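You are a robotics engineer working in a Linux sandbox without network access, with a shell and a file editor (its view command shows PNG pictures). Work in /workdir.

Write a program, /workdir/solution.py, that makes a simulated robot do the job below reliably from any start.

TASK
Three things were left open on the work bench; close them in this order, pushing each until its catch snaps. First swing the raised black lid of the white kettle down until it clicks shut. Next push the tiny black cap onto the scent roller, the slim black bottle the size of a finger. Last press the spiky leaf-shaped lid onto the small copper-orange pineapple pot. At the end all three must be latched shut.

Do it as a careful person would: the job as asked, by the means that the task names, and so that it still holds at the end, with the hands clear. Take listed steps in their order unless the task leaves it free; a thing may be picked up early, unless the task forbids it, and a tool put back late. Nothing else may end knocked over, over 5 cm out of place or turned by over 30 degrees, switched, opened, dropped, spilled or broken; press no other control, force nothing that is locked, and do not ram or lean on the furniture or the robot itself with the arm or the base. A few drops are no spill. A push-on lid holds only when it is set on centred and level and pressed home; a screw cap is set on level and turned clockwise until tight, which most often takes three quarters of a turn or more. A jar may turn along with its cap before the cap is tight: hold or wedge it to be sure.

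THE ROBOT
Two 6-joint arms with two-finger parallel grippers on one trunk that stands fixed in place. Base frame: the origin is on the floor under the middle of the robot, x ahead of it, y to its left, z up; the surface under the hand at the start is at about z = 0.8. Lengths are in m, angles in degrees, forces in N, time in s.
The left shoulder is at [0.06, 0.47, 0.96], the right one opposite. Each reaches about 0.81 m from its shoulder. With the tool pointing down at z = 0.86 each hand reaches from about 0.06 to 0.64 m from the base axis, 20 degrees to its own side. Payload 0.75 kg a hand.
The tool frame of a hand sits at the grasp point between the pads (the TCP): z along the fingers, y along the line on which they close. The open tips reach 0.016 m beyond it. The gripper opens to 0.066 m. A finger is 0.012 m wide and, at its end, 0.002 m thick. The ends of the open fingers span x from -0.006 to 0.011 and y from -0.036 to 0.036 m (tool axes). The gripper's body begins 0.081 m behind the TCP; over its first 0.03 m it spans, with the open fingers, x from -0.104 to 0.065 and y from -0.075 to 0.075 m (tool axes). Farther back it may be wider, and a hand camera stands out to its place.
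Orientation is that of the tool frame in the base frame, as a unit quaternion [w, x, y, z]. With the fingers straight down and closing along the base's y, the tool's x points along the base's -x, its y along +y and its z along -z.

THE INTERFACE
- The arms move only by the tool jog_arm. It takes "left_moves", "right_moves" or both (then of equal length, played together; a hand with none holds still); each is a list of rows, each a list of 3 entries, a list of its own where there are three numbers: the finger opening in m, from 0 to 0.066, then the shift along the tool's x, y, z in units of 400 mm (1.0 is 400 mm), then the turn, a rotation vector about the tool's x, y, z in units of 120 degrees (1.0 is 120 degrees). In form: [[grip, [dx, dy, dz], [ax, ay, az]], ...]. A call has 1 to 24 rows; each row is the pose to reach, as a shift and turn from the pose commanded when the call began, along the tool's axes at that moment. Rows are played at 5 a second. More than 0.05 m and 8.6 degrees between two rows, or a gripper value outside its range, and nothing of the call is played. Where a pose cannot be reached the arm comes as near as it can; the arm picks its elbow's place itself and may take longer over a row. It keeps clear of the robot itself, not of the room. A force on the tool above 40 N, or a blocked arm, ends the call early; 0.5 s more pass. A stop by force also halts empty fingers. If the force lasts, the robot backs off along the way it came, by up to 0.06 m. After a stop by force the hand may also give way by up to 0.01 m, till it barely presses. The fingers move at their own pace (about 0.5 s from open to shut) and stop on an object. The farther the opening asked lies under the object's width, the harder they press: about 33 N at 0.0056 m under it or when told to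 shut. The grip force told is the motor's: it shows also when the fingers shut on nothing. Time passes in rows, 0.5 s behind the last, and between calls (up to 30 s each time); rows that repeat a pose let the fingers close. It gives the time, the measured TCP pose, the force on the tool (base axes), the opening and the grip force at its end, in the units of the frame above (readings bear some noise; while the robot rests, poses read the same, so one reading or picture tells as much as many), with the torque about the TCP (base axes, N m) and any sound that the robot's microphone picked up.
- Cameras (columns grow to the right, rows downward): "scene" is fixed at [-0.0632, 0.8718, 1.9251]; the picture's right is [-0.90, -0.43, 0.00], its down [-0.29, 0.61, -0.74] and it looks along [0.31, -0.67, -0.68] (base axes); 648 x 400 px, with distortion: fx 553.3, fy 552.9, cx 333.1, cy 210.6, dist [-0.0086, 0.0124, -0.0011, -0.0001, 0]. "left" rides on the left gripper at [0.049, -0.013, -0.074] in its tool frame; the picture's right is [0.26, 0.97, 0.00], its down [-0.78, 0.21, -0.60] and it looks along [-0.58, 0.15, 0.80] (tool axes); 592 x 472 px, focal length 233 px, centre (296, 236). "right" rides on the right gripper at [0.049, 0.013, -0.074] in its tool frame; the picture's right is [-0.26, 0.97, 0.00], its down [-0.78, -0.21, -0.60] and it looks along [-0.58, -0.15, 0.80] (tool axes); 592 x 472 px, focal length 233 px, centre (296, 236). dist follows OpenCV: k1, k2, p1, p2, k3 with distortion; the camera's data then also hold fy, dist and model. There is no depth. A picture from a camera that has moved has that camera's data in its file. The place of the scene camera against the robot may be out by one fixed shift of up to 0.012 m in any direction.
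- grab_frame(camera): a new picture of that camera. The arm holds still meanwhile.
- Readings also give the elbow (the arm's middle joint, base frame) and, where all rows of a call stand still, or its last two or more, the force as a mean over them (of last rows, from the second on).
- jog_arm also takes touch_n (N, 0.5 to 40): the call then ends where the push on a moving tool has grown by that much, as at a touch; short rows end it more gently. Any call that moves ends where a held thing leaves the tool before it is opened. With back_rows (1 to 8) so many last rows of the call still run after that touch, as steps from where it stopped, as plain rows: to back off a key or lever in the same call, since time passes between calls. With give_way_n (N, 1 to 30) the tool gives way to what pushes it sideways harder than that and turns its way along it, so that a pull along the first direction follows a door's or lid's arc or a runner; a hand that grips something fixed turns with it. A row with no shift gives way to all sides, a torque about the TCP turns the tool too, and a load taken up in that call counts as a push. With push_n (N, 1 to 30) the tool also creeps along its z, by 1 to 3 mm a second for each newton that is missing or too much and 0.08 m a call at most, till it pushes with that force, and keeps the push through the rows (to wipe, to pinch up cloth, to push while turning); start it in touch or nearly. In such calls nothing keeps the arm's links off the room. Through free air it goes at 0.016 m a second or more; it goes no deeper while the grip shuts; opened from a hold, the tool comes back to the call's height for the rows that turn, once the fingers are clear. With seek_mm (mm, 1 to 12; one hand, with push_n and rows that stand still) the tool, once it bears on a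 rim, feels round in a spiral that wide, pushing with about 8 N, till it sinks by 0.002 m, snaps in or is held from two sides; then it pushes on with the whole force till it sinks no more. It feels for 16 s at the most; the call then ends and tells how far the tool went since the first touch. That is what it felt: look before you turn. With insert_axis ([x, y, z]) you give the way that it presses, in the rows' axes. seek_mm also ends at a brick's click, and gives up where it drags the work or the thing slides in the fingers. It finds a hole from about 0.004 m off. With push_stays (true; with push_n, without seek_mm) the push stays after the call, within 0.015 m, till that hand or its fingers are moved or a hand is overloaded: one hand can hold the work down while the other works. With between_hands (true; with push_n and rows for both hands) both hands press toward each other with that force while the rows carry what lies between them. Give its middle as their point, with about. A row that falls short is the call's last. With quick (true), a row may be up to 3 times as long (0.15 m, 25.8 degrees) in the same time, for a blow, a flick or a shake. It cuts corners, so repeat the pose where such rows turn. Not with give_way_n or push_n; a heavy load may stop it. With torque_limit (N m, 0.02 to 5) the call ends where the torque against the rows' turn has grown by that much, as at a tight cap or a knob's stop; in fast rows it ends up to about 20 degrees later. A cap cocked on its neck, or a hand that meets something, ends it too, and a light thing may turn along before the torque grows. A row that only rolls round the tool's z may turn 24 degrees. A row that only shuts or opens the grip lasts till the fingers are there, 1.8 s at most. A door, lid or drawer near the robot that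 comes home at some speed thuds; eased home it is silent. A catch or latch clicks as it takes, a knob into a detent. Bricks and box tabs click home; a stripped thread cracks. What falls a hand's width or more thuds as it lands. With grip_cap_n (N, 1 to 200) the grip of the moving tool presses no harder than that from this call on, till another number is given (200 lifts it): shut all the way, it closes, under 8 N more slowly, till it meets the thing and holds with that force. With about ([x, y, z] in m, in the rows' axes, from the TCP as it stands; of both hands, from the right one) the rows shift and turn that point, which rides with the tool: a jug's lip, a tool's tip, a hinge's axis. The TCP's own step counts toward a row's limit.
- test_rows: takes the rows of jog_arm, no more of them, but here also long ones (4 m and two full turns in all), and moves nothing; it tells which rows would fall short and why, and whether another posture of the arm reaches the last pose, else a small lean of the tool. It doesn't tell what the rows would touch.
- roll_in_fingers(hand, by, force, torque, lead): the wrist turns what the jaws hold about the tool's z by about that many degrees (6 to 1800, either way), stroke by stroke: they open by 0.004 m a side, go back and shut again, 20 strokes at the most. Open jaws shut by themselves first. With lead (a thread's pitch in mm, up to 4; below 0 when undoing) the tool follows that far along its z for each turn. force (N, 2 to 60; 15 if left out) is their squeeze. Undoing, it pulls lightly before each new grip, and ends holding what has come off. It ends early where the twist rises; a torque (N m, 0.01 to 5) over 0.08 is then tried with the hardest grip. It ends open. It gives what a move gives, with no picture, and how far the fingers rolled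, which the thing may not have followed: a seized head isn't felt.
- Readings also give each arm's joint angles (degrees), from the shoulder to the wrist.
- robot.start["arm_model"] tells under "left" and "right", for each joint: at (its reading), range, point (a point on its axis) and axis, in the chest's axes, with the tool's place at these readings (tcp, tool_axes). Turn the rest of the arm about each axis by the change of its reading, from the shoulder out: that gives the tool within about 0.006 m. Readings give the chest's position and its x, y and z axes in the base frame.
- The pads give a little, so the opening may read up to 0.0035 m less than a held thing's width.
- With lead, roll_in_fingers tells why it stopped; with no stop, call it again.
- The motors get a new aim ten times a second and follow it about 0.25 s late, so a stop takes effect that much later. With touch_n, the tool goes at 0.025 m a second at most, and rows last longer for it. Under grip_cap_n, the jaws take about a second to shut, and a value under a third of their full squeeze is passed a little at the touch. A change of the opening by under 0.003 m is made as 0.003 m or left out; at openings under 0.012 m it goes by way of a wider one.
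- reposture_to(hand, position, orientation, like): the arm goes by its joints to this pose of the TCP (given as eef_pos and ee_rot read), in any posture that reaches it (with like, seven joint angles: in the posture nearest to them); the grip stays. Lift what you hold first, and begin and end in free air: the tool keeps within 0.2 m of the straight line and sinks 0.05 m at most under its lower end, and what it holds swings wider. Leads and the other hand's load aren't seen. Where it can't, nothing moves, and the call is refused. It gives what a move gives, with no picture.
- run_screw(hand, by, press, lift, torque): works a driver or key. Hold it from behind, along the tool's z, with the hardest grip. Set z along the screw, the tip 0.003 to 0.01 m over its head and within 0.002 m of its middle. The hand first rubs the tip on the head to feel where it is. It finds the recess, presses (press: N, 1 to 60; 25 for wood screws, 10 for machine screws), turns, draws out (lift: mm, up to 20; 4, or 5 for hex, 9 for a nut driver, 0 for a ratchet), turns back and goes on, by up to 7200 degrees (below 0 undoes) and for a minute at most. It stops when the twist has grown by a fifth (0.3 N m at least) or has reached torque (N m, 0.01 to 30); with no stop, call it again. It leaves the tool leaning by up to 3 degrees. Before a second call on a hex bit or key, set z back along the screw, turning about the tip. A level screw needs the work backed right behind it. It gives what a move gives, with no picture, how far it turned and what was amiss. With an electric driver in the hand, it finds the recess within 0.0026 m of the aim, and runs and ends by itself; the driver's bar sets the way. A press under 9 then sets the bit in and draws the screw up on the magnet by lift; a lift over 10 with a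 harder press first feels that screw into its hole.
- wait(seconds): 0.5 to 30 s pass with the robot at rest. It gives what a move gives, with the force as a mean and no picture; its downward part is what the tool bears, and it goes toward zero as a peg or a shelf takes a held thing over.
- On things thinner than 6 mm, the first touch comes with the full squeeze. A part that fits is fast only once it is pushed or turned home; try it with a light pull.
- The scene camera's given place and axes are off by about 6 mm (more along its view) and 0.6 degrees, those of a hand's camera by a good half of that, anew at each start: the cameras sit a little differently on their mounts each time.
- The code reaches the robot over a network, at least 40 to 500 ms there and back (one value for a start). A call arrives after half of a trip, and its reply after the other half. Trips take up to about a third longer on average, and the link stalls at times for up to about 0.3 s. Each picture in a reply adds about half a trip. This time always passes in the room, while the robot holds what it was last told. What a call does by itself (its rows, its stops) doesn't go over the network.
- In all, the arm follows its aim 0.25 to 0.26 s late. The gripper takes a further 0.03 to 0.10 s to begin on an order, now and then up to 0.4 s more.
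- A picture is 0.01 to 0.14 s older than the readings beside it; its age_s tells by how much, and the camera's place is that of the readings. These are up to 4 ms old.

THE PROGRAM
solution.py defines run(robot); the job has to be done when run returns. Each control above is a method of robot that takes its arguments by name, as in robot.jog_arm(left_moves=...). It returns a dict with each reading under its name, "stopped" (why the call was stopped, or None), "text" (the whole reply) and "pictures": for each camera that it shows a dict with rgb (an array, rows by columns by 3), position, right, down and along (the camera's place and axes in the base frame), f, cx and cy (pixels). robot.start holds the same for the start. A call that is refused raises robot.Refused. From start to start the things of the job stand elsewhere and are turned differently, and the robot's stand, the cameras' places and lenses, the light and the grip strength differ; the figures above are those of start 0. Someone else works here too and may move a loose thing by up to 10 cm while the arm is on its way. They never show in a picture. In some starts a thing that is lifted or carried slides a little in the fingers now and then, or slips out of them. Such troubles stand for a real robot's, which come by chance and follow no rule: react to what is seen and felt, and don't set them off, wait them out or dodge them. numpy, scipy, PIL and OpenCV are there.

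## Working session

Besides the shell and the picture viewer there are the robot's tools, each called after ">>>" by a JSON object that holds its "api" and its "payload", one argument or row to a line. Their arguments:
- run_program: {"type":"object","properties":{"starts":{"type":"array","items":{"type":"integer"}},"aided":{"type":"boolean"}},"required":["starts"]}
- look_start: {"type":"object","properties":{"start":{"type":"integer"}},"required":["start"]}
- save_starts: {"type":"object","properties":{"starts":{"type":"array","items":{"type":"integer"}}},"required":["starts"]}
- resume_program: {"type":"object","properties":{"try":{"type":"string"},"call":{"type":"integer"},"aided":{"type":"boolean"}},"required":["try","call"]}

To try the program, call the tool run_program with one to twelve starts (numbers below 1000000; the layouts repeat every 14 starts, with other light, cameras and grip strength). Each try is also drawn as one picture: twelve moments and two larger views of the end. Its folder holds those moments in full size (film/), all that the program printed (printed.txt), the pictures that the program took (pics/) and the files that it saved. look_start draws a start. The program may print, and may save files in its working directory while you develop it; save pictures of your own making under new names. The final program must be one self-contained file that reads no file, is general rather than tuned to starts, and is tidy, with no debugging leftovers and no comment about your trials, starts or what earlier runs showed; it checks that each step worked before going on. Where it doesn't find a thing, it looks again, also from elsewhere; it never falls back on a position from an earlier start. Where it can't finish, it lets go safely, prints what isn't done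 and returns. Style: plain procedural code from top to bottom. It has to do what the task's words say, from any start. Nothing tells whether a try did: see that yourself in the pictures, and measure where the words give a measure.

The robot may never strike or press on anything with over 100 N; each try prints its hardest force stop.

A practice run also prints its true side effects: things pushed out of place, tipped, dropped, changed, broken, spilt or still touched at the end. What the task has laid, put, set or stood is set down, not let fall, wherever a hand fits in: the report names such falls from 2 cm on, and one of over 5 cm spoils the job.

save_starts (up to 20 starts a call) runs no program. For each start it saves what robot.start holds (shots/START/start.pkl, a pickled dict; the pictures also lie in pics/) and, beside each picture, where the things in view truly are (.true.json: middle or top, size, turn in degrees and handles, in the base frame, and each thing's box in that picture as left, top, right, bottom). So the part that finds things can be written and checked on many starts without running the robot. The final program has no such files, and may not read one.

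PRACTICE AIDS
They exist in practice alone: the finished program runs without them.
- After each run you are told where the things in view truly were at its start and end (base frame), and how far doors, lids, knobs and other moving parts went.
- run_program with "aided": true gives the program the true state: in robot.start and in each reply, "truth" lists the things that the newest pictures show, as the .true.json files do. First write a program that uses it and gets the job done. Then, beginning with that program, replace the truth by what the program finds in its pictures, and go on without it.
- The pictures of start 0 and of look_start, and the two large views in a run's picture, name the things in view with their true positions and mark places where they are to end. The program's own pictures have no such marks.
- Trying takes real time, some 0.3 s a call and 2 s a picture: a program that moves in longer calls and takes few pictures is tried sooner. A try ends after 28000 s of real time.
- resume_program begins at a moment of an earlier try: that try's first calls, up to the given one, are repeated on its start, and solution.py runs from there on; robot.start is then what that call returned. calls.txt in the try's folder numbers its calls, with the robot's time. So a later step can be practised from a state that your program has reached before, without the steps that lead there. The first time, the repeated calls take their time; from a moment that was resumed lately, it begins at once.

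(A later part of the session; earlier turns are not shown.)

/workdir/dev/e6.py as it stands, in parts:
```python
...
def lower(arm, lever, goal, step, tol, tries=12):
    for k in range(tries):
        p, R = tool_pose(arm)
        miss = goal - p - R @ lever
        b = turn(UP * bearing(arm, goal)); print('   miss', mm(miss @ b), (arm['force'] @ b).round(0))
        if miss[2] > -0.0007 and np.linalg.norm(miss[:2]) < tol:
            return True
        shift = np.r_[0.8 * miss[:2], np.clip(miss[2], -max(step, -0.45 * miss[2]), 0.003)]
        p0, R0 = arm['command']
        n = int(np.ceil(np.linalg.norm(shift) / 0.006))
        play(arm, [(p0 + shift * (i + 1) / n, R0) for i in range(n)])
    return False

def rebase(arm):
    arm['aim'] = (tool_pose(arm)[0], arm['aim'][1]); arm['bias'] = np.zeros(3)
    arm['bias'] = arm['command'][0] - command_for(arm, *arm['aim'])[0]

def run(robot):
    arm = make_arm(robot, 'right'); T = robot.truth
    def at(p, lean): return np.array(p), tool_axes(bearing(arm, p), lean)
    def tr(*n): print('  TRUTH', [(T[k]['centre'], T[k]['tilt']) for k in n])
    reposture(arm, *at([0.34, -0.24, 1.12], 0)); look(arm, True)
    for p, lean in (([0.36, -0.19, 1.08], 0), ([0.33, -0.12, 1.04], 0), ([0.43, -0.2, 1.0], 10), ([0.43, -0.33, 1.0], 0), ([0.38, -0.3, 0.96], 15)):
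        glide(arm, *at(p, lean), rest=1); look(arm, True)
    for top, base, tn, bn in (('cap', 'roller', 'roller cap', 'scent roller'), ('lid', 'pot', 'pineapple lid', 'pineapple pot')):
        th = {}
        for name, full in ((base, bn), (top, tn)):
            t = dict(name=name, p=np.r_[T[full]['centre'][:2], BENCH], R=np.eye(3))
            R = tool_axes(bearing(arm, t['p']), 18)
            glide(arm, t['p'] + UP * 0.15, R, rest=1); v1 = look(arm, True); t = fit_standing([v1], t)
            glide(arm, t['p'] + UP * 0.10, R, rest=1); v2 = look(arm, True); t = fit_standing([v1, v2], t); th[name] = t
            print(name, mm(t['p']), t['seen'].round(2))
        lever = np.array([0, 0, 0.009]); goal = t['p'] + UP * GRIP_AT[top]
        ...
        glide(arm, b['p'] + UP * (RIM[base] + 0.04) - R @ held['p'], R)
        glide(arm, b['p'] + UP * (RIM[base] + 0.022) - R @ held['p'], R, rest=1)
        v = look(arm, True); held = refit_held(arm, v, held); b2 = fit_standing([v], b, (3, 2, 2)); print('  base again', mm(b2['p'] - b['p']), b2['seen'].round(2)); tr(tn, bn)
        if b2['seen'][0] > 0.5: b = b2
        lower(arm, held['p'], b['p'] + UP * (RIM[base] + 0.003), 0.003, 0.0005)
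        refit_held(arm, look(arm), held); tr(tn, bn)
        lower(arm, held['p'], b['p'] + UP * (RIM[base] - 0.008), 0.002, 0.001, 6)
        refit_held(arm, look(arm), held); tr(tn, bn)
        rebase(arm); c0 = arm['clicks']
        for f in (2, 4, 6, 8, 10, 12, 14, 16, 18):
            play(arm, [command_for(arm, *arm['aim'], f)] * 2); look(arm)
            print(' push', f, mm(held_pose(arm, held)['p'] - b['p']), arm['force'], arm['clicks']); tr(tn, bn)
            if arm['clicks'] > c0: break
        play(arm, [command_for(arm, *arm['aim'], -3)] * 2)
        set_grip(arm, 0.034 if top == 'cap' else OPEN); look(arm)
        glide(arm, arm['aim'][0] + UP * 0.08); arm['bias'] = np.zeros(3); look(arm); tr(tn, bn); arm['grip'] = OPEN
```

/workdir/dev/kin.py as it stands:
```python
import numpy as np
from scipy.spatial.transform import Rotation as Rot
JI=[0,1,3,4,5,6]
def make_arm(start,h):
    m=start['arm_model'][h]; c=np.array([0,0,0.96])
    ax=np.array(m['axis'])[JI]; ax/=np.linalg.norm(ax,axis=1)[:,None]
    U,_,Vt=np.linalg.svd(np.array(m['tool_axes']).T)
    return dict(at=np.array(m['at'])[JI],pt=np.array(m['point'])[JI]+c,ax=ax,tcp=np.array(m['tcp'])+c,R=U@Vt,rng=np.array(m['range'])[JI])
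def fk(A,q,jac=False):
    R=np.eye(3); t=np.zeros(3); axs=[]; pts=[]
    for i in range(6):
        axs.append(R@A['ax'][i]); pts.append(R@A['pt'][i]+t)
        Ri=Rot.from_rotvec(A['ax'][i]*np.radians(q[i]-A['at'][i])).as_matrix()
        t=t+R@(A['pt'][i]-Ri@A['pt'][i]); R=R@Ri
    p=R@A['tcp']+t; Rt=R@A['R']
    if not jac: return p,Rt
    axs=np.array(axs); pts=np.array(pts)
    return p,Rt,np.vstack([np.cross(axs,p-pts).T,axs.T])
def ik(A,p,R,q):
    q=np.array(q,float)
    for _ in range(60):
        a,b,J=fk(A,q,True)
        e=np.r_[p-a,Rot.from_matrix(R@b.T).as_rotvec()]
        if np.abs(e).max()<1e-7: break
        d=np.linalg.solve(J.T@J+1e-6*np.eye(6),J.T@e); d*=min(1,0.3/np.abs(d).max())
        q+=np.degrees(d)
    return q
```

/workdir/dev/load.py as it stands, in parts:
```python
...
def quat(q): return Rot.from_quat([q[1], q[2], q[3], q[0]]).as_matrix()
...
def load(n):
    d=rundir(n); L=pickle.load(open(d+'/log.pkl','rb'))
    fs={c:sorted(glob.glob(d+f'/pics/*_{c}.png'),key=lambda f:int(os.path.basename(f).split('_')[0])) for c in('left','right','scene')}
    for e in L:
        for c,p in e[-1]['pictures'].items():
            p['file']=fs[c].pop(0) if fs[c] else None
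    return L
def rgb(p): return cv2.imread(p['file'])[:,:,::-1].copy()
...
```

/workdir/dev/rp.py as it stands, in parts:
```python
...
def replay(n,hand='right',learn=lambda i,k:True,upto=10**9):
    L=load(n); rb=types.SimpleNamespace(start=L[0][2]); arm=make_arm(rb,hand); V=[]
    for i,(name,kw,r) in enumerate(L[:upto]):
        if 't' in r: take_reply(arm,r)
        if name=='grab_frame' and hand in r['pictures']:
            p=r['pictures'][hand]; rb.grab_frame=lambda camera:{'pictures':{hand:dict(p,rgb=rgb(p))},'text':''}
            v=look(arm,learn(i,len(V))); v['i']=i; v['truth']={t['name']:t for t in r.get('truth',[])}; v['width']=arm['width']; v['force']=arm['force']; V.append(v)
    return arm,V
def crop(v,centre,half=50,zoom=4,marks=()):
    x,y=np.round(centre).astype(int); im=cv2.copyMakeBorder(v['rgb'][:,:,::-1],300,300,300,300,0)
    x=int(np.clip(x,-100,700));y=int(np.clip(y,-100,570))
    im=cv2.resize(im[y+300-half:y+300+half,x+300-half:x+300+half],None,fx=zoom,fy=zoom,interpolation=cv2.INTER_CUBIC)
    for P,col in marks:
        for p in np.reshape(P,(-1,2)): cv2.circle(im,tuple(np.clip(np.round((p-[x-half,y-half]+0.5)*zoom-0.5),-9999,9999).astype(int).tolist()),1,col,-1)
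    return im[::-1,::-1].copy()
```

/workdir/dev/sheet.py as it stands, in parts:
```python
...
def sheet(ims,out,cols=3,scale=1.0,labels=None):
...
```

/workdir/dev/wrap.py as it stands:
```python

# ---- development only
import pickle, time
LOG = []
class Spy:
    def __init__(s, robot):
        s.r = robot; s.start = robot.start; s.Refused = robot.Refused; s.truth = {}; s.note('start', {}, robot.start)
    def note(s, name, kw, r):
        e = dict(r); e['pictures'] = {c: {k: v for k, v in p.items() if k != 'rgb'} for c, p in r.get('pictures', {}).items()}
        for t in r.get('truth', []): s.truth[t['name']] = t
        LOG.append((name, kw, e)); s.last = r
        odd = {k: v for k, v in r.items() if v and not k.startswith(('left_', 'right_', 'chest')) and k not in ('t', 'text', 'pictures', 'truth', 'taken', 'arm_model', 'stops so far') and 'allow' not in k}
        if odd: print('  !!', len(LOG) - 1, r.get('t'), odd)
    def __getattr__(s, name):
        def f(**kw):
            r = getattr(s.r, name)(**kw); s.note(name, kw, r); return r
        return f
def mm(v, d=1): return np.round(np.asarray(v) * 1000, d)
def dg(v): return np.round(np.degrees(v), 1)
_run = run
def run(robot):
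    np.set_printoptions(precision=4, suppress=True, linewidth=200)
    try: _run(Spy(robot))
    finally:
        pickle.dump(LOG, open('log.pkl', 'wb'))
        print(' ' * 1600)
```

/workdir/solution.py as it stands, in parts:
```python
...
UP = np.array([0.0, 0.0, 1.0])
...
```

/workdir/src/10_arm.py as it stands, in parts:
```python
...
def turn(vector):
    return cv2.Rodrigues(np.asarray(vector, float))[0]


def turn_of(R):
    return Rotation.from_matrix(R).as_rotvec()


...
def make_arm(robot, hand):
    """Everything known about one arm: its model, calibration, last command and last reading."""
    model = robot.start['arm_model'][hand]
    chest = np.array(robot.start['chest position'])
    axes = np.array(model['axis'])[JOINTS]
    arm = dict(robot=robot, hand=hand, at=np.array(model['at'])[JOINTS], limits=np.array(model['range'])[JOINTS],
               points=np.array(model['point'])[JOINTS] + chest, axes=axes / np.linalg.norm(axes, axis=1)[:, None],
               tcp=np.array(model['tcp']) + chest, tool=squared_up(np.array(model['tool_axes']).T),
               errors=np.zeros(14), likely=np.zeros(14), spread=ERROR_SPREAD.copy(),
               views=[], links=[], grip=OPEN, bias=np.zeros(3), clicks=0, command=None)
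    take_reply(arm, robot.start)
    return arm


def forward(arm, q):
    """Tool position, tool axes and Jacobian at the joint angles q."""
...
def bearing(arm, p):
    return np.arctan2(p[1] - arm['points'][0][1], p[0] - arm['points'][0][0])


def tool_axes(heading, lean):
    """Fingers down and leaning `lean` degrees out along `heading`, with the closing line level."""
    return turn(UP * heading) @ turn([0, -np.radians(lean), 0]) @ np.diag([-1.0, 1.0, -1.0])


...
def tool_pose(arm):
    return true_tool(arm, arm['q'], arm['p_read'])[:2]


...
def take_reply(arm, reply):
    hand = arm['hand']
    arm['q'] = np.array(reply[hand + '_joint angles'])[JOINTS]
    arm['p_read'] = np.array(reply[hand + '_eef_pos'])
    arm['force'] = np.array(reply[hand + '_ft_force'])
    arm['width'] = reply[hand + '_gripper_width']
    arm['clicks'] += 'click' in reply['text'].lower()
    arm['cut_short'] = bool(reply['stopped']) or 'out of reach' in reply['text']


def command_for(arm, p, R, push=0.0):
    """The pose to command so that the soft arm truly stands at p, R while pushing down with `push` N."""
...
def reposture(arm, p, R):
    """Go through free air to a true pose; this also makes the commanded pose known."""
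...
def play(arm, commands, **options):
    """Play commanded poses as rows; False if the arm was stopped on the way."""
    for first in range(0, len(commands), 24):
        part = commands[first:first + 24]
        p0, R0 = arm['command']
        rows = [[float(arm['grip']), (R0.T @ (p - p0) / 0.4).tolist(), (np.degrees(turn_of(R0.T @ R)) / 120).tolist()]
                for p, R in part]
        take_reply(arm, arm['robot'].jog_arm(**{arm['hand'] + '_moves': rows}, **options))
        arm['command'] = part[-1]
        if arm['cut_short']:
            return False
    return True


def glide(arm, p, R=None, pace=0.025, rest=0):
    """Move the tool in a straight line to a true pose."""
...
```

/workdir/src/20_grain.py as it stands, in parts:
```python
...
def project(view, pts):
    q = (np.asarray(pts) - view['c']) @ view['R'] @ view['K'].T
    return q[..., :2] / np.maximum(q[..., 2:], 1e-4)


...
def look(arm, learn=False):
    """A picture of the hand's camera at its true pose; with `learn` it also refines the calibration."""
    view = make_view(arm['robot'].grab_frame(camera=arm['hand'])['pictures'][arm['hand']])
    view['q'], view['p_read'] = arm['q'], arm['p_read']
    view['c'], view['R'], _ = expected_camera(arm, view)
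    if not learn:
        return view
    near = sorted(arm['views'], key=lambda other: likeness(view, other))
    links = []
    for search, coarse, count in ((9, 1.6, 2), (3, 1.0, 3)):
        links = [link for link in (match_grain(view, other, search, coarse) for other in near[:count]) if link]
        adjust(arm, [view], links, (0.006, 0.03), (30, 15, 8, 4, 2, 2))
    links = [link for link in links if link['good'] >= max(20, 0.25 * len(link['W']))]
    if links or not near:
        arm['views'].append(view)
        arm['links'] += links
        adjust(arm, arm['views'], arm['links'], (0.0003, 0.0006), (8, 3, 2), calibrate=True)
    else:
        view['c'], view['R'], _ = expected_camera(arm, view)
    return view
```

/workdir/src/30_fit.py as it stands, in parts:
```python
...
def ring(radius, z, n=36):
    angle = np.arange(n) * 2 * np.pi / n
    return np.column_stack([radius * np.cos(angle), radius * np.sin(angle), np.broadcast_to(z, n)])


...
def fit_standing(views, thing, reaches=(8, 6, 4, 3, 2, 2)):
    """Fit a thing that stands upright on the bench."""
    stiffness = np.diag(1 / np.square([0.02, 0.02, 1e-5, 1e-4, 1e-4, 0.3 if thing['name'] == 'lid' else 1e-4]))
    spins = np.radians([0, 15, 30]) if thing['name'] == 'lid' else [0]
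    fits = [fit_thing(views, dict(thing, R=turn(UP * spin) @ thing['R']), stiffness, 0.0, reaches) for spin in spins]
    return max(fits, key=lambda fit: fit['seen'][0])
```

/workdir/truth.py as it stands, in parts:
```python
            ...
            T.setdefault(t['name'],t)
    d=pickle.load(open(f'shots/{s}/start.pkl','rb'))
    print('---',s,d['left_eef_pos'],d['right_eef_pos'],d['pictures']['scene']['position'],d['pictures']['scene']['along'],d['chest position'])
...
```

```bash
cd /workdir; cut -c1-200 runs/008*/printed.txt
```

```text
roller [ 340.8 -109.8  800. ] [0.82]
cap [ 400.3 -166.4  800. ] [0.99]
   miss [ -2.   -0.6 -38.3] [ 4. -1.  7.]
   miss [ -1.   -0.6 -18.7] [4. 0. 6.]
   miss [  0.4  -0.  -11.3] [4. 2. 6.]
   miss [ 0.1  0.4 -6.2] [4. 2. 6.]
   miss [-0.3  0.6 -2.2] [ 4. -0.  7.]
   miss [ 0.7  0.5 -0.4] [ 5. -0.  7.]
   miss [1.  0.5 0.7] [ 0. -1.  5.]
   miss [ 1.1 -0.   2. ] [-5. -0.  4.]
   miss [ 1.4 -0.   2.3] [-7.  0.  2.]
   miss [ 1.9 -0.   2. ] [-13.  -0.   0.]
   miss [ 0.7 -0.   0.4] [-13.   1.  -0.]
cap [ 400.2 -166.2  800. ] [1.]
grip 0.0126 32.1
  held [ 4.1  0.  23.1] change [ 0.4 -0.2  0.4] [-0.2  0.1  0.2] [0.66] w 0.0126
  TRUTH [([0.401, -0.171, 0.811], 0)]
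  held [ 4.  -0.1 22.7] change [-0.1 -0.1 -0.4] [ 0.4  0.3 -0.1] [0.7] w 0.0126
  TRUTH [([0.399, -0.171, 0.89], 2)]
  held [ 4.8 -0.4 23.5] change [ 0.7 -0.3  0.8] [ 0.1 -0.1  0.1] [0.7] w 0.0126
  base again [-0.3  0.3  0. ] [0.86]
  TRUTH [([0.342, -0.113, 0.886], 1), ([0.341, -0.113, 0.824], 0)]
   miss [ -1.6   1.2 -24.3] [ 3. -1.  7.]
   miss [ -0.2   0.9 -13.4] [ 4. -1.  6.]
   miss [ 0.2  0.2 -7.8] [ 4. -0.  7.]
   miss [-0.1  0.1 -4.8] [ 3. -0.  6.]
   miss [-0.2  0.1 -1.3] [ 4. -0.  5.]
   miss [ 0.2 -0.1  0.1] [ 3. -1.  7.]
  held [ 4.4 -0.  23.4] change [-0.3  0.4 -0. ] [-0.1  0.   0.1] [0.65] w 0.0126
  TRUTH [([0.341, -0.113, 0.861], 1), ([0.341, -0.113, 0.824], 0)]
   miss [  0.2  -0.1 -10.9] [ 3. -1.  7.]
   miss [ 0.2 -0.1 -6.5] [ 4. -1.  7.]
   miss [ 0.2  0.1 -3.8] [4. 0. 7.]
   miss [-0.6 -0.2 -3.4] [ 3. -1.  9.]
   miss [-1.  -0.1 -3.2] [ 5. -1. 12.]
   miss [-2.2  0.1 -3.4] [ 2. -1. 12.]
  held [ 4.3 -0.4 23.5] change [-0.5 -0.   0. ] [ 1.6  0.2 -0.4] [0.52] w 0.0126
  TRUTH [([0.343, -0.11, 0.854], 2), ([0.342, -0.112, 0.824], 3)]
  !! 53 51.8 {'heard': 'snap'}
 push 2 [ 1.3  2.4 42. ] [ 3.2  3.4 15.4] 0
  TRUTH [([0.342, -0.111, 0.853], 1), ([0.342, -0.112, 0.824], 2)]
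 push 4 [ 1.1  1.9 41.9] [ 1.1  1.2 18.6] 0
  TRUTH [([0.342, -0.112, 0.853], 1), ([0.342, -0.112, 0.824], 0)]
 push 6 [ 0.9  1.6 41.7] [ 5.   5.2 23.2] 0
  TRUTH [([0.341, -0.112, 0.853], 0), ([0.342, -0.112, 0.824], 0)]
 push 8 [ 0.9  1.7 41.7] [ 7.4  8.4 28. ] 0
  TRUTH [([0.341, -0.112, 0.853], 0), ([0.342, -0.112, 0.824], 0)]
 push 10 [ 0.8  1.6 41.6] [ 8.6  8.8 29.4] 0
  TRUTH [([0.341, -0.112, 0.853], 0), ([0.341, -0.112, 0.824], 0)]
 push 12 [ 0.5  1.1 41.2] [ 2.6  0.6 28.2] 0
  TRUTH [([0.341, -0.113, 0.853], 1), ([0.341, -0.112, 0.824], 1)]
 push 14 [-0.3  0.  40.8] [ 1.4  2.1 30.4] 0
  TRUTH [([0.34, -0.113, 0.853], 2), ([0.341, -0.113, 0.824], 2)]
 push 16 [-1.5 -1.3 39.2] [ 3.7  5.8 33. ] 0
  TRUTH [([0.339, -0.115, 0.853], 3), ([0.34, -0.114, 0.824], 3)]
 push 18 [-2.3 -3.  35.8] [ 1.9  2.8 33.4] 0
  TRUTH [([0.338, -0.116, 0.853], 4), ([0.34, -0.114, 0.824], 4)]
                                                                                                                                                                                                        
Traceback (most recent call last):
  File "solution.py", line 575, in run
    try: _run(Spy(robot))
         ~~~~^^^^^^^^^^^^
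  File "solution.py", line 550, in run
    play(arm, [command_for(arm, *arm['aim'], -3)] * 2)
    ~~~~^^^^^^^^^^^^^^^^^^^^^^^^^^^^^^^^^^^^^^^^^^^^^^
  File "solution.py", line 147, in play
    take_reply(arm, arm['robot'].jog_arm(**{arm['hand'] + '_moves': rows}, **options))
                    ~~~~~~~~~~~~~~~~~~~~^^^^^^^^^^^^^^^^^^^^^^^^^^^^^^^^^^^^^^^^^^^^^
  File "solution.py", line 568, in f
    r = getattr(s.r, name)(**kw); s.note(name, kw, r); return r
Refused: row 1 steps farther than a row can; nothing moved
```

```bash
cd /workdir; python3 - <<'E'
s=open('src/10_arm.py').read()
s=s.replace("arm['clicks'] += 'click' in reply['text'].lower()","arm['clicks'] += any(sound in str(reply.get('heard')) for sound in ('snap', 'click'))")
s=s.replace('''    for first in range(0, len(commands), 24):
        part = commands[first:first + 24]
''','''    poses = []
    for (p0, R0), (p, R) in zip([arm['command']] + commands, commands):
        swing = turn_of(R @ R0.T)
        n = int(np.ceil(max(np.linalg.norm(p - p0) / 0.045, np.degrees(np.linalg.norm(swing)) / 8, 1)))
        poses += [(p0 + (p - p0) * k / n, turn(swing * k / n) @ R0) for k in range(1, n + 1)]
    for first in range(0, len(poses), 24):
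        part = poses[first:first + 24]
''')
open('src/10_arm.py','w').write(s)
s=open('dev/e6.py').read()
s=s.replace("b = turn(UP * bearing(arm, goal)); print('   miss', mm(miss @ b), (arm['force'] @ b).round(0))","b = turn(UP * bearing(arm, goal))\n        if tries == 6: print('   miss', mm(miss @ b), (arm['force'] @ b).round(0))")
s=s.replace("(('cap', 'roller', 'roller cap', 'scent roller'), ('lid', 'pot', 'pineapple lid', 'pineapple pot'))","(('lid', 'pot', 'pineapple lid', 'pineapple pot'),)")
s=s.replace("rebase(arm); c0 = arm['clicks']","rebase(arm); c0 = 0")
open('dev/e6.py','w').write(s)
E
cat src/*.py dev/e6.py dev/wrap.py > solution.py
```

```text
(no output)
```

>>> {"api": "run_program", "payload": {
  "starts": [2],
  "aided": true
}}

```text
start 2: the program ran to its end; ended at 56 s after 58 calls; force stops 0; side effects: none; picture: runs/009_start2/film.png
truly, at the start (base frame, m): kettle lid middle [0.397, 0.129, 1.056], turned to 81.9 degrees (shut 0.0, open 82.0); scent roller middle [0.341, -0.113, 0.824], turned 92.0 degrees; pineapple pot middle [0.564, -0.354, 0.833], turned 173.0 degrees; roller cap middle [0.4, -0.17, 0.81], turned 0.0 degrees; pineapple lid middle [0.47, -0.39, 0.823], turned 0.0 degrees; kettle switch middle [0.395, 0.227, 0.822], turned to -0.0 degrees (shut 0.0, open 14.0)
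truly, at the end (base frame, m): kettle lid middle [0.397, 0.129, 1.056], turned to 81.9 degrees (shut 0.0, open 82.0); scent roller middle [0.341, -0.113, 0.824], turned 92.0 degrees; pineapple pot middle [0.564, -0.354, 0.833], turned 173.0 degrees; pineapple lid middle [0.564, -0.354, 0.883], turned 2.0 degrees; add key middle [0.531, -0.505, 0.859], slid to -0.0 (shut 0.0, open 0.002); start key middle [0.531, -0.545, 0.859], slid to -0.0 (shut 0.0, open 0.002); mat spray trigger middle [0.71, -0.519, 0.98], turned to -0.0 degrees (shut 0.0, open 20.0); hold timer middle [0.525, -0.545, 0.829], turned -90.0 degrees; sponge middle [0.625, -0.525, 0.816]; clear key middle [0.531, -0.585, 0.859], slid to -0.0 (shut 0.0, open 0.002); mat spray middle [0.74, -0.515, 0.912], turned 8.0 degrees; roller cap middle [0.4, -0.17, 0.81], turned 0.0 degrees; foam roller middle [0.88, -0.56, 0.965], turned 0.0 degrees; stretch strap middle [0.681, -0.699, 0.819], its own corners [[0.518, -0.665, 0.802], [0.711, -0.72, 0.801], [0.711, -0.72, 0.841], [0.518, -0.625, 0.802]], 21% lying open; yoga block middle [0.85, -0.05, 0.838], turned 0.0 degrees; kettle switch middle [0.395, 0.227, 0.822], turned to -0.0 degrees (shut 0.0, open 14.0)
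truly, parts that move: kettle lid turns from 0 (shut) to 82 (open) degrees: 81.9 at the start, 81.9 to 81.9 on the way, 81.9 at the end; kettle switch turns from 0 (shut) to 14 (open) degrees: -0 at the start, -0 to -0 on the way, -0 at the end; add key slides from 0 (shut) to 2 (open) mm: -0 at the start, -0 to -0 on the way, -0 at the end; start key slides from 0 (shut) to 2 (open) mm: -0 at the start, -0 to -0 on the way, -0 at the end; clear key slides from 0 (shut) to 2 (open) mm: -0 at the start, -0 to -0 on the way, -0 at the end; mat spray trigger turns from 0 (shut) to 20 (open) degrees: -0 at the start, -0 to -0 on the way, -0 at the end
.6  0.9] [ 0.1 -0.3 -0.1] [0.78 0.37] w 0.0394
  base again [-0.  -0.8  0. ] [1.   0.86]
  TRUTH [([0.565, -0.354, 0.918], 1), ([0.564, -0.354, 0.833], 0)]
  held [12.  -0.8 43.2] change [ 0.2  0.8 -0. ] [0.  0.2 0.3] [0.78 0.2 ] w 0.0394
  TRUTH [([0.563, -0.354, 0.893], 1), ([0.564, -0.354, 0.833], 0)]
   miss [ -0.3  -0.1 -11.3] [ 4. -0.  6.]
   miss [ 0.2 -0.3 -6.4] [5. 0. 6.]
   miss [ 0.3 -0.4 -4.2] [ 3. -0.  7.]
   miss [-0.2 -0.3 -3.1] [5. 2. 8.]
   miss [-1.3  0.  -2.8] [ 5.  0. 10.]
  !! 49 48.5 {'heard': 'snap'}
   miss [-1.1 -0.1 -2. ] [ 5. -0. 12.]
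  held [13.1 -1.1 42.5] change [ 1.3  0.6 -0.8] [-0.2  1.3  0.4] [0.78 0.11] w 0.0394
  TRUTH [([0.564, -0.354, 0.883], 1), ([0.564, -0.354, 0.833], 0)]
 push 2 [ 1.8  0.3 59.9] [ 5.4  1.6 15.6] 1
  TRUTH [([0.564, -0.354, 0.883], 0), ([0.564, -0.354, 0.833], 0)]
  TRUTH [([0.564, -0.354, 0.883], 0), ([0.564, -0.354, 0.833], 0)]
```

```bash
cd /workdir; cut -c1-200 runs/009*/printed.txt; cd dev; python3 - <<'E'
from rp import *
ims=[]
for n,ks in ((8,(11,13,14,15)),(9,(11,13,14,15))):
    P=[r['pictures']['right'] for a,b,r in load(n)[1:] if 'right' in r['pictures']]
    ims+=[crop(dict(rgb=rgb(P[k])),np.array([305,200]),85,2) for k in ks]
sheet(ims,'../v/a.png',4)
E
```

```text
pot [ 567.1 -351.6  800. ] [1.   0.89]
lid [ 473.  -388.2  800. ] [0.83 0.11]
lid [ 473.3 -388.5  800. ] [0.88 0.28]
grip 0.0394 32.0
  held [11.5 -1.1 42.9] change [ 0.2 -0.4 -0.6] [-1.4 -0.1  0.8] [0.75 0.3 ] w 0.0394
  TRUTH [([0.471, -0.391, 0.823], 2)]
  held [11.9 -1.1 42.4] change [ 0.3  0.  -0.5] [-0.2  0.2  0.1] [0.78 0.37] w 0.0394
  TRUTH [([0.469, -0.391, 0.922], 3)]
  held [11.8 -1.7 43.3] change [-0.1 -0.6  0.9] [ 0.1 -0.3 -0.1] [0.78 0.37] w 0.0394
  base again [-0.  -0.8  0. ] [1.   0.86]
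  TRUTH [([0.565, -0.354, 0.918], 1), ([0.564, -0.354, 0.833], 0)]
  held [12.  -0.8 43.2] change [ 0.2  0.8 -0. ] [0.  0.2 0.3] [0.78 0.2 ] w 0.0394
  TRUTH [([0.563, -0.354, 0.893], 1), ([0.564, -0.354, 0.833], 0)]
   miss [ -0.3  -0.1 -11.3] [ 4. -0.  6.]
   miss [ 0.2 -0.3 -6.4] [5. 0. 6.]
   miss [ 0.3 -0.4 -4.2] [ 3. -0.  7.]
   miss [-0.2 -0.3 -3.1] [5. 2. 8.]
   miss [-1.3  0.  -2.8] [ 5.  0. 10.]
  !! 49 48.5 {'heard': 'snap'}
   miss [-1.1 -0.1 -2. ] [ 5. -0. 12.]
  held [13.1 -1.1 42.5] change [ 1.3  0.6 -0.8] [-0.2  1.3  0.4] [0.78 0.11] w 0.0394
  TRUTH [([0.564, -0.354, 0.883], 1), ([0.564, -0.354, 0.833], 0)]
 push 2 [ 1.8  0.3 59.9] [ 5.4  1.6 15.6] 1
  TRUTH [([0.564, -0.354, 0.883], 0), ([0.564, -0.354, 0.833], 0)]
  TRUTH [([0.564, -0.354, 0.883], 0), ([0.564, -0.354, 0.833], 0)]
                                                                                                                                                                                                        
```

View /workdir/v/a.png

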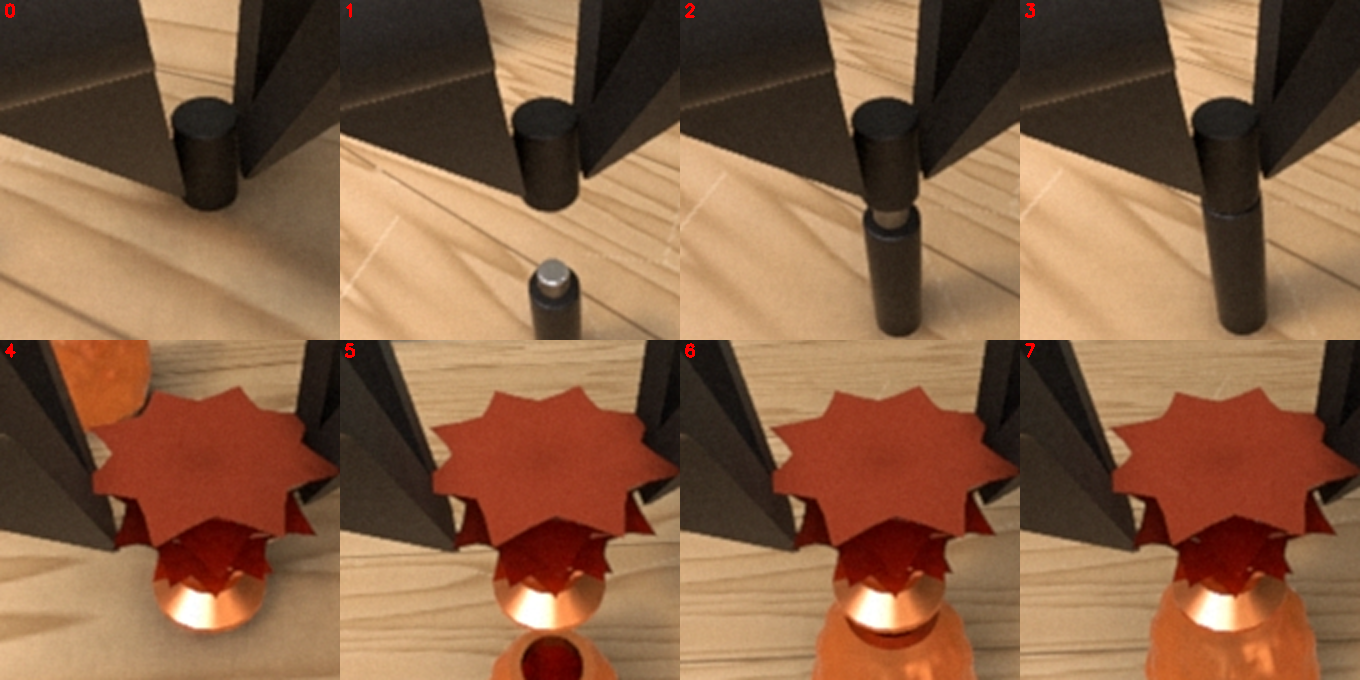

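```bash
cd /workdir; python3 - <<'E'
import pickle,numpy as np,sys
sys.path.insert(0,'dev')
from load import quat
for s in (0,1,5,9,14,17):
    d=pickle.load(open(f'shots/{s}/start.pkl','rb'))
    print(s,[(p['f'],p['rgb'].shape[:2],((p['position']-d[h+'_eef_pos'])@quat(d[h+'_ee_rot'])*1000).round(1).tolist(),(p['along']@quat(d[h+'_ee_rot'])).round(2).tolist()) for h in('left','right') for p in [d['pictures'][h]]], d['pictures']['scene']['f'],d['pictures']['scene']['dist'][:2])
s=open('src/10_arm.py').read()
s=s.replace("""    take_reply(arm, robot.start)
    return arm""","""    take_reply(arm, robot.start)
    arm['mount'] = (robot.start['pictures'][hand]['position'] - arm['p_read']) @ arm['tool']
    return arm""")
open('src/10_arm.py','w').write(s)
s=open('src/20_grain.py').read()
s=s.replace("""    view['q'], view['p_read'] = arm['q'], arm['p_read']
""","""    arm['p_read'] = view['read_c'] - forward(arm, arm['q'])[1] @ arm['mount']
    view['q'], view['p_read'] = arm['q'], arm['p_read']
""")
open('src/20_grain.py','w').write(s)
E
cat > dev/e7.py <<'E'
def run(robot):
    arm = make_arm(robot, 'left'); T = robot.truth
    def at(p, lean, db=0): return np.array(p), tool_axes(bearing(arm, p) + np.radians(db), lean)
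    reposture(arm, *at([0.34, 0.45, 1.14], 0)); look(arm, True)
    for a in (([0.37, 0.49, 1.09], 0), ([0.34, 0.56, 1.03], 0), ([0.38, 0.45, 1.0], 10), ([0.36, 0.37, 1.05], 0, -20), ([0.36, 0.33, 1.12], 15, -30), ([0.44, 0.31, 1.1], 10, -60), ([0.34, 0.25, 1.13], 25, -10), ([0.30, 0.16, 1.13], 20, 25), ([0.40, 0.19, 1.16], 20, -10)):
        glide(arm, *at(*a), rest=1); look(arm, True); print(dg(arm['errors'][:8]), mm(arm['errors'][8:11]), len(arm['views']), [l['good'] for l in arm['links'][-3:]])
    hinge = np.array([0.388, 0.13, 0.999])
    def spot(a, r=0.098, off=0.012):
        a = np.radians(a); return hinge + r * np.array([np.cos(a), 0, np.sin(a)]) + off * np.array([-np.sin(a), 0, np.cos(a)]) + [0, 0.012, 0]
    R = tool_axes(bearing(arm, spot(40)), 32); tip = R[:, 2] * 0.016
    arm['grip'] = 0.0
    glide(arm, spot(105) - tip + UP * 0.05, R); glide(arm, spot(105) - tip, R); look(arm)
    for a in (95, 85, 75, 65, 55, 45, 35, 25, 15, 10, 5, 0, -4):
        glide(arm, spot(a) - tip, R, pace=0.006); look(arm); robot.grab_frame(camera='scene')
        print(a, T['kettle lid']['now'], mm(tool_pose(arm)[0] + tip - hinge), arm['force'])
    for f in (2, 4, 6, 8, 10, 12, 14, 16):
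        if arm['clicks']: break
        play(arm, [command_for(arm, *arm['aim'], f)] * 2); look(arm); print(f, T['kettle lid']['now'], mm(tool_pose(arm)[0] + tip - hinge), arm['force'])
    glide(arm, arm['aim'][0] + UP * 0.09); look(arm)
    glide(arm, *at([0.36, 0.27, 1.12], 15, -30)); look(arm)
E
cat src/*.py dev/e7.py dev/wrap.py > solution.py
```

```text
0 [(232.6, (472, 592), [49.3, -13.2, -74.4], [-0.58, 0.15, 0.8]), (232.6, (472, 592), [48.1, 12.6, -74.1], [-0.58, -0.15, 0.8])] 553.3 [-0.01  0.01]
1 [(232.6, (472, 592), [48.2, -11.6, -74.8], [-0.58, 0.15, 0.8]), (232.6, (472, 592), [49.1, 12.9, -74.1], [-0.58, -0.15, 0.8])] 553.3 [-0.01  0.01]
5 [(232.6, (472, 592), [47.4, -12.7, -74.8], [-0.58, 0.15, 0.8]), (232.6, (472, 592), [48.7, 13.4, -74.2], [-0.58, -0.15, 0.8])] 535.1 [-0.01  0.01]
9 [(232.6, (472, 592), [49.3, -13.9, -74.9], [-0.58, 0.15, 0.8]), (232.6, (472, 592), [48.0, 12.6, -74.4], [-0.58, -0.15, 0.8])] 553.3 [-0.01  0.01]
14 [(232.6, (472, 592), [48.3, -11.3, -74.9], [-0.58, 0.15, 0.8]), (232.6, (472, 592), [49.3, 12.7, -74.0], [-0.58, -0.15, 0.8])] 553.3 [-0.01  0.01]
17 [(232.6, (472, 592), [48.6, -14.2, -74.6], [-0.58, 0.15, 0.8]), (232.6, (472, 592), [47.9, 13.1, -73.9], [-0.58, -0.15, 0.8])] 553.3 [-0.01  0.01]
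```

>>> {"api": "run_program", "payload": {
  "starts": [2],
  "aided": true
}}

```text
start 2: the program ran to its end; ended at 61 s after 82 calls; force stops 0; side effects: none; picture: runs/010_start2/film.png
truly, at the start (base frame, m): kettle lid middle [0.397, 0.129, 1.056], turned to 81.9 degrees (shut 0.0, open 82.0); scent roller middle [0.341, -0.113, 0.824], turned 92.0 degrees; pineapple pot middle [0.564, -0.354, 0.833], turned 173.0 degrees; roller cap middle [0.4, -0.17, 0.81], turned 0.0 degrees; pineapple lid middle [0.47, -0.39, 0.823], turned 0.0 degrees; kettle switch middle [0.395, 0.227, 0.822], turned to -0.0 degrees (shut 0.0, open 14.0)
truly, at the end (base frame, m): kettle lid middle [0.447, 0.132, 0.999], turned to -0.0 degrees (shut 0.0, open 82.0); scent roller middle [0.341, -0.113, 0.824], turned 92.0 degrees; pineapple pot middle [0.564, -0.354, 0.833], turned 173.0 degrees; kettle middle [0.419, 0.131, 0.898], turned -178.0 degrees; kettle switch middle [0.391, 0.227, 0.822], turned to 0.0 degrees (shut 0.0, open 14.0); roller cap middle [0.4, -0.17, 0.81], turned 0.0 degrees; pineapple lid middle [0.47, -0.39, 0.823], turned 0.0 degrees
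truly, parts that move: kettle lid turns from 0 (shut) to 82 (open) degrees: 81.9 at the start, -0 to 81.9 on the way, -0 at the end; kettle switch turns from 0 (shut) to 14 (open) degrees: -0 at the start, -0 to -0 on the way, 0 at the end
146]
95 81.9 [-21.7  12.3  99.2] [-9.8  9.1 -9.2]
85 81.9 [ -5.4  12.3 101.4] [-10.    9.3  -9.3]
75 79.4 [ 11.1  12.3 101.5] [-11.8   9.6  -9. ]
65 2.9 [27.9 13.  96.3] [-11.5   9.5  -6.6]
55 2.9 [43.  12.6 90.2] [-10.8   9.9  -7.1]
45 2.9 [58.5 13.2 81.1] [-12.2   9.7  -6.2]
35 2.9 [70.9 12.1 70.3] [-13.2   8.6  -6.6]
25 2.9 [82.8 11.5 59.7] [-5.9  3.   0.4]
15 2.9 [91.3 10.5 47.4] [ 0.6 -1.9  7.2]
10 2.9 [95.1 11.  39.4] [ 0.9 -2.1  7.5]
5 2.9 [96.9 11.3 30.5] [ 0.7 -1.1  5.9]
0 2.9 [98.7 10.2 22.2] [ 1.1 -1.8  6.7]
-4 2.9 [98.6 10.6 14.9] [ 1.4 -2.4  6.2]
2 2.3 [99.  10.6 13.4] [ 0.7 -1.2  5.7]
4 0.4 [99.2 10.9 10.3] [-3.2  2.5  4.2]
6 -0.0 [99.1 11.2  9.5] [ 7.  -5.3 16.7]
8 -0.0 [99.1 11.3  9.4] [ 7.5 -6.  19.2]
10 -0.0 [99.1 11.4  9.5] [ 0.3 -1.4 13.2]
12 -0.0 [98.9 11.4  9.5] [ 4.1 -1.9 16.1]
14 -0.0 [99.  12.   9.1] [ 1.7 -0.5 19.3]
16 -0.0 [99.  12.   9.1] [ 14.1 -11.1  31.7]
```

```bash
cd /workdir; cut -c1-200 runs/010*/printed.txt; cd dev; python3 - <<'E'
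from rp import *
P=[r['pictures']['left'] for a,b,r in load(10)[1:] if 'left' in r['pictures']]
sheet([rgb(P[k])[::-1,::-1,::-1].copy() for k in (4,5,6,7,8,9,15,-3,-1)],'../v/a.png',3,0.75)
E
```

```text
[ 0.7 -0.2  1.5  0.1 -1.5  0.2 -0.  -0. ] [-2.2 -1.3  1.2] 2 [149]
[ 0.8 -0.3  1.5 -0.1 -1.4  0.2 -0.1 -0.3] [-3.8 -1.4  2.3] 3 [149, 175, 169]
[ 0.4 -0.5  1.5  0.4 -1.3  0.2 -0.2 -0. ] [-4.5  1.8  5.4] 4 [183, 140, 175]
[ 0.4 -0.6  1.5  0.7 -1.3  0.3 -0.1  0.1] [-5.3  2.8  6. ] 5 [123, 181, 151]
[ 0.3 -0.3  1.5  0.7 -1.4  0.1 -0.1  0. ] [-6.5  2.4  6.2] 6 [165, 74, 49]
[ 0.2 -0.1  1.5  0.7 -1.3 -0.2 -0.   0.1] [-6.9  2.6  6.8] 7 [150, 163, 84]
[ 0.2 -0.2  1.5  0.7 -1.2 -0.2  0.1 -0.4] [-6.7  3.   6.2] 8 [149, 129, 149]
[-0.1  0.2  1.5  0.6 -1.2 -0.  -0.  -0.4] [-7.2  3.   6.5] 9 [109, 112, 111]
[-0.1  0.2  1.5  0.6 -1.2  0.  -0.1 -0.3] [-7.2  2.9  6.6] 10 [125, 141, 146]
95 81.9 [-21.7  12.3  99.2] [-9.8  9.1 -9.2]
85 81.9 [ -5.4  12.3 101.4] [-10.    9.3  -9.3]
75 79.4 [ 11.1  12.3 101.5] [-11.8   9.6  -9. ]
65 2.9 [27.9 13.  96.3] [-11.5   9.5  -6.6]
55 2.9 [43.  12.6 90.2] [-10.8   9.9  -7.1]
45 2.9 [58.5 13.2 81.1] [-12.2   9.7  -6.2]
35 2.9 [70.9 12.1 70.3] [-13.2   8.6  -6.6]
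25 2.9 [82.8 11.5 59.7] [-5.9  3.   0.4]
15 2.9 [91.3 10.5 47.4] [ 0.6 -1.9  7.2]
10 2.9 [95.1 11.  39.4] [ 0.9 -2.1  7.5]
5 2.9 [96.9 11.3 30.5] [ 0.7 -1.1  5.9]
0 2.9 [98.7 10.2 22.2] [ 1.1 -1.8  6.7]
-4 2.9 [98.6 10.6 14.9] [ 1.4 -2.4  6.2]
2 2.3 [99.  10.6 13.4] [ 0.7 -1.2  5.7]
4 0.4 [99.2 10.9 10.3] [-3.2  2.5  4.2]
6 -0.0 [99.1 11.2  9.5] [ 7.  -5.3 16.7]
8 -0.0 [99.1 11.3  9.4] [ 7.5 -6.  19.2]
10 -0.0 [99.1 11.4  9.5] [ 0.3 -1.4 13.2]
12 -0.0 [98.9 11.4  9.5] [ 4.1 -1.9 16.1]
14 -0.0 [99.  12.   9.1] [ 1.7 -0.5 19.3]
16 -0.0 [99.  12.   9.1] [ 14.1 -11.1  31.7]
                                                                                                                                                                                                        
```

View /workdir/v/a.png

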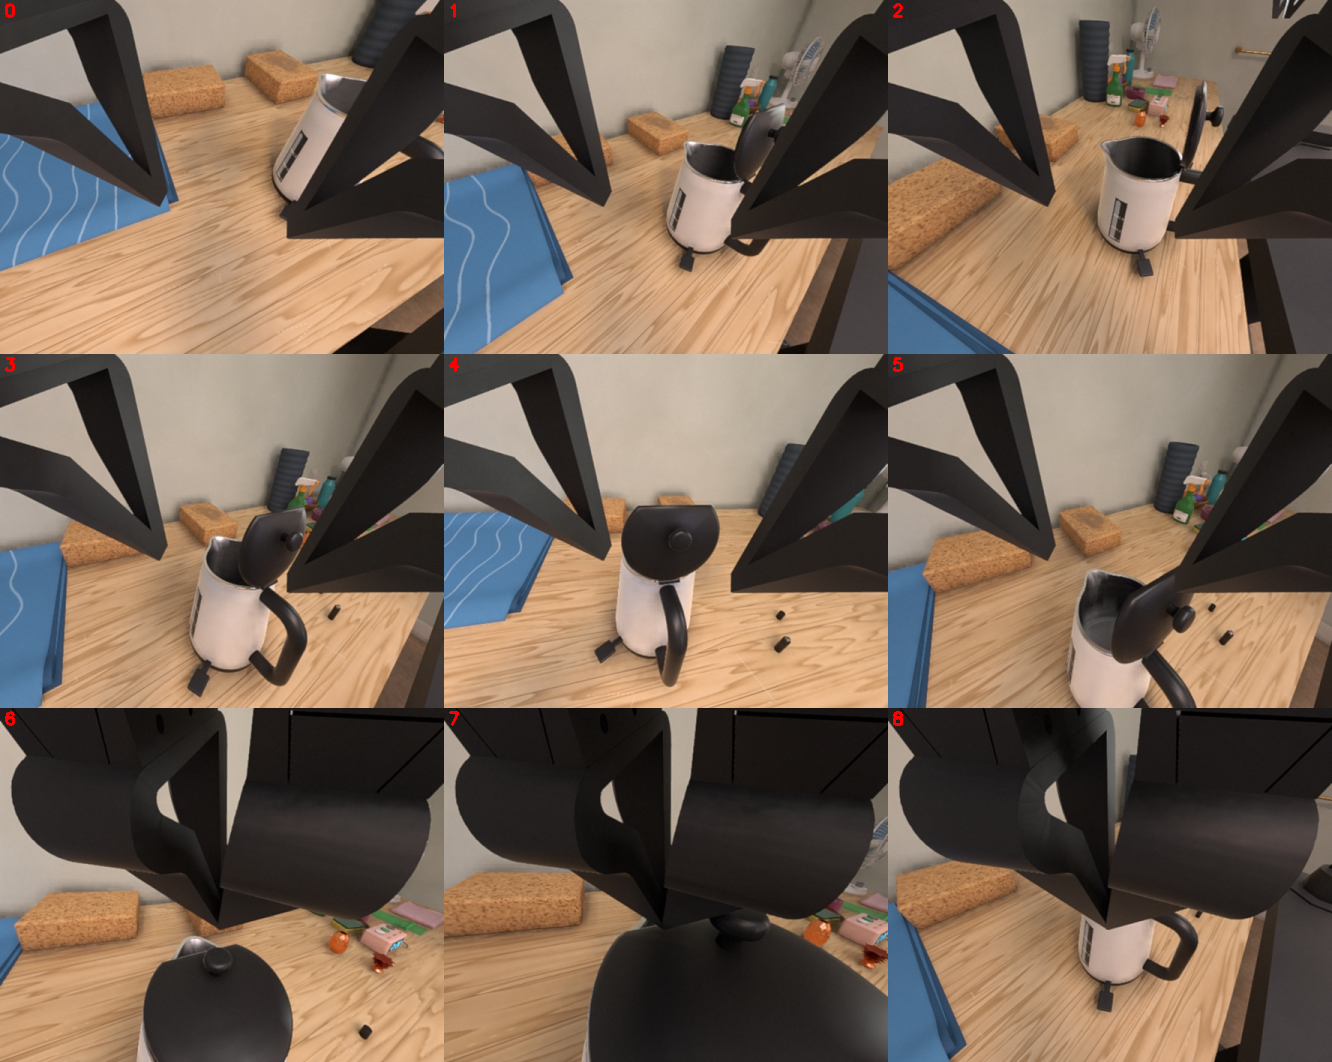

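```bash
cd /workdir/dev; python3 - <<'E'
from rp import *
L=load(10)
keys=set()
for i,(a,b,r) in enumerate(L):
    keys|=set(r.keys()); keys|={l.split(':')[0] for l in r['text'].split('\n')}
    if 56<i<72: print(i,a,r.get('t'),[t['now'] for t in r['truth'] if t['name']=='kettle lid'])
print([k for k in keys if not k.startswith(('left_','right_'))])
print([t for t in L[-1][2]['truth'] if 'kettle' in t['name']])
E
sed -n 58,68p ../runs/010*/calls.txt
```

```text
57 jog_arm 44.7 [2.9]
58 grab_frame None [2.9]
59 grab_frame None [2.9]
60 jog_arm 46.2 [2.9]
61 grab_frame None [2.9]
62 grab_frame None [2.9]
63 jog_arm 47.7 [2.3]
64 grab_frame None [2.3]
65 jog_arm 49.0 [0.8]
66 grab_frame None [0.4]
67 jog_arm 50.3 [-0.0]
68 grab_frame None [-0.0]
69 jog_arm 51.6 [-0.0]
70 grab_frame None [-0.0]
71 jog_arm 52.9 [-0.0]
['chest position', 'pictures', 'text', 'chest axes', 't', 'stopped', "left joints allow a turn about the tool's z of", 'truth', 'taken', 'arm_model']
[{'name': 'kettle lid', 'centre': [0.447, 0.132, 0.999], 'handles': [[0.464, 0.133, 1.022]], 'moves': 'turns', 'axis': [0.04, -1.0, 0.0], 'pivot': [0.389, 0.13, 0.999], 'now': -0.0, 'shut_open': [0.0, 82.0]}, {'name': 'kettle', 'centre': [0.419, 0.131, 0.898], 'size': [0.219, 0.156, 0.196], 'yaw': -178.0, 'tilt': 0, 'foot_top_z': [0.8, 0.996], 'handles': [[0.326, 0.128, 0.913]]}, {'name': 'kettle switch', 'centre': [0.391, 0.227, 0.822], 'handles': [[0.389, 0.231, 0.826]], 'moves': 'turns', 'axis': [-0.85, -0.53, 0.0], 'pivot': [0.412, 0.194, 0.822], 'now': 0.0, 'shut_open': [0.0, 14.0]}]
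58 44.8 s grab_frame
59 45.1 s grab_frame
60 46.2 s jog_arm
61 46.4 s grab_frame
62 46.6 s grab_frame
63 47.7 s jog_arm
64 47.9 s grab_frame
65 49.0 s jog_arm
66 49.2 s grab_frame
67 50.3 s jog_arm
68 50.4 s grab_frame
```

```bash
cd /workdir/dev; cat > a10.py <<'E'
from rp import *
import os
if not os.path.exists('/tmp/v10.pkl'):
    arm,V=replay(10,'left',lambda i,k:k<10); del arm['robot']; pickle.dump((arm,V[:10]+V[15:17]+V[-1:]),open('/tmp/v10.pkl','wb'))
arm,V=pickle.load(open('/tmp/v10.pkl','rb'))
c=fit_standing([V[8],V[9]],dict(name='roller',p=np.array([.341,-.113,.8]),R=np.eye(3))); print(c)
a=np.cross(np.array([.281,-.583,0]),c['p']-[.341,-.113,.8])[2]/(.281**2+.583**2); G=turn(UP*a); s=np.array([.06,.47,0])
k=G@(np.array([.45,.13,.8])-s)+s; print(k,np.degrees(a))
def lid(ang):
    d=ring(0.06,0.0,72)+[.062,0,0]; d[:,0]=np.minimum(d[:,0],.108)
    P=np.vstack([d,ring(0.012,0.026,24)+[.075,0,0]])
    return P@turn([0,-np.radians(ang),0]).T+[-.062,0,.199]
body=np.vstack([ring(.078,.012,60),ring(.076,.06,60),ring(.06,.196,60)])
handle=np.array([[-.075,0,.178],[-.1,0,.178],[-.12,0,.165],[-.127,0,.14],[-.126,0,.11],[-.124,0,.08],[-.115,0,.055],[-.095,0,.045]])
ims=[]
for i,ang in ((5,82),(6,82),(7,82),(8,82),(9,82),(10,2.9)):
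    v=V[i]; ims.append(crop(v,project(v,k+[-.03,0,.19]),135,1.6,[(project(v,k+P@G.T),col) for P,col in ((lid(ang),(0,255,0)),(body,(255,0,0)),(handle,(0,255,255)))]))
sheet(ims,'../v/a.png',3)
E
python3 a10.py
```

```text
{'name': 'roller', 'p': array([ 0.33, -0.12,  0.8 ]), 'R': array([[ 1., -0., -0.],
       [ 0.,  1.,  0.],
       [ 0., -0.,  1.]]), 'seen': array([0.9])}
[0.45 0.13 0.8 ] -0.7059011777284341
```

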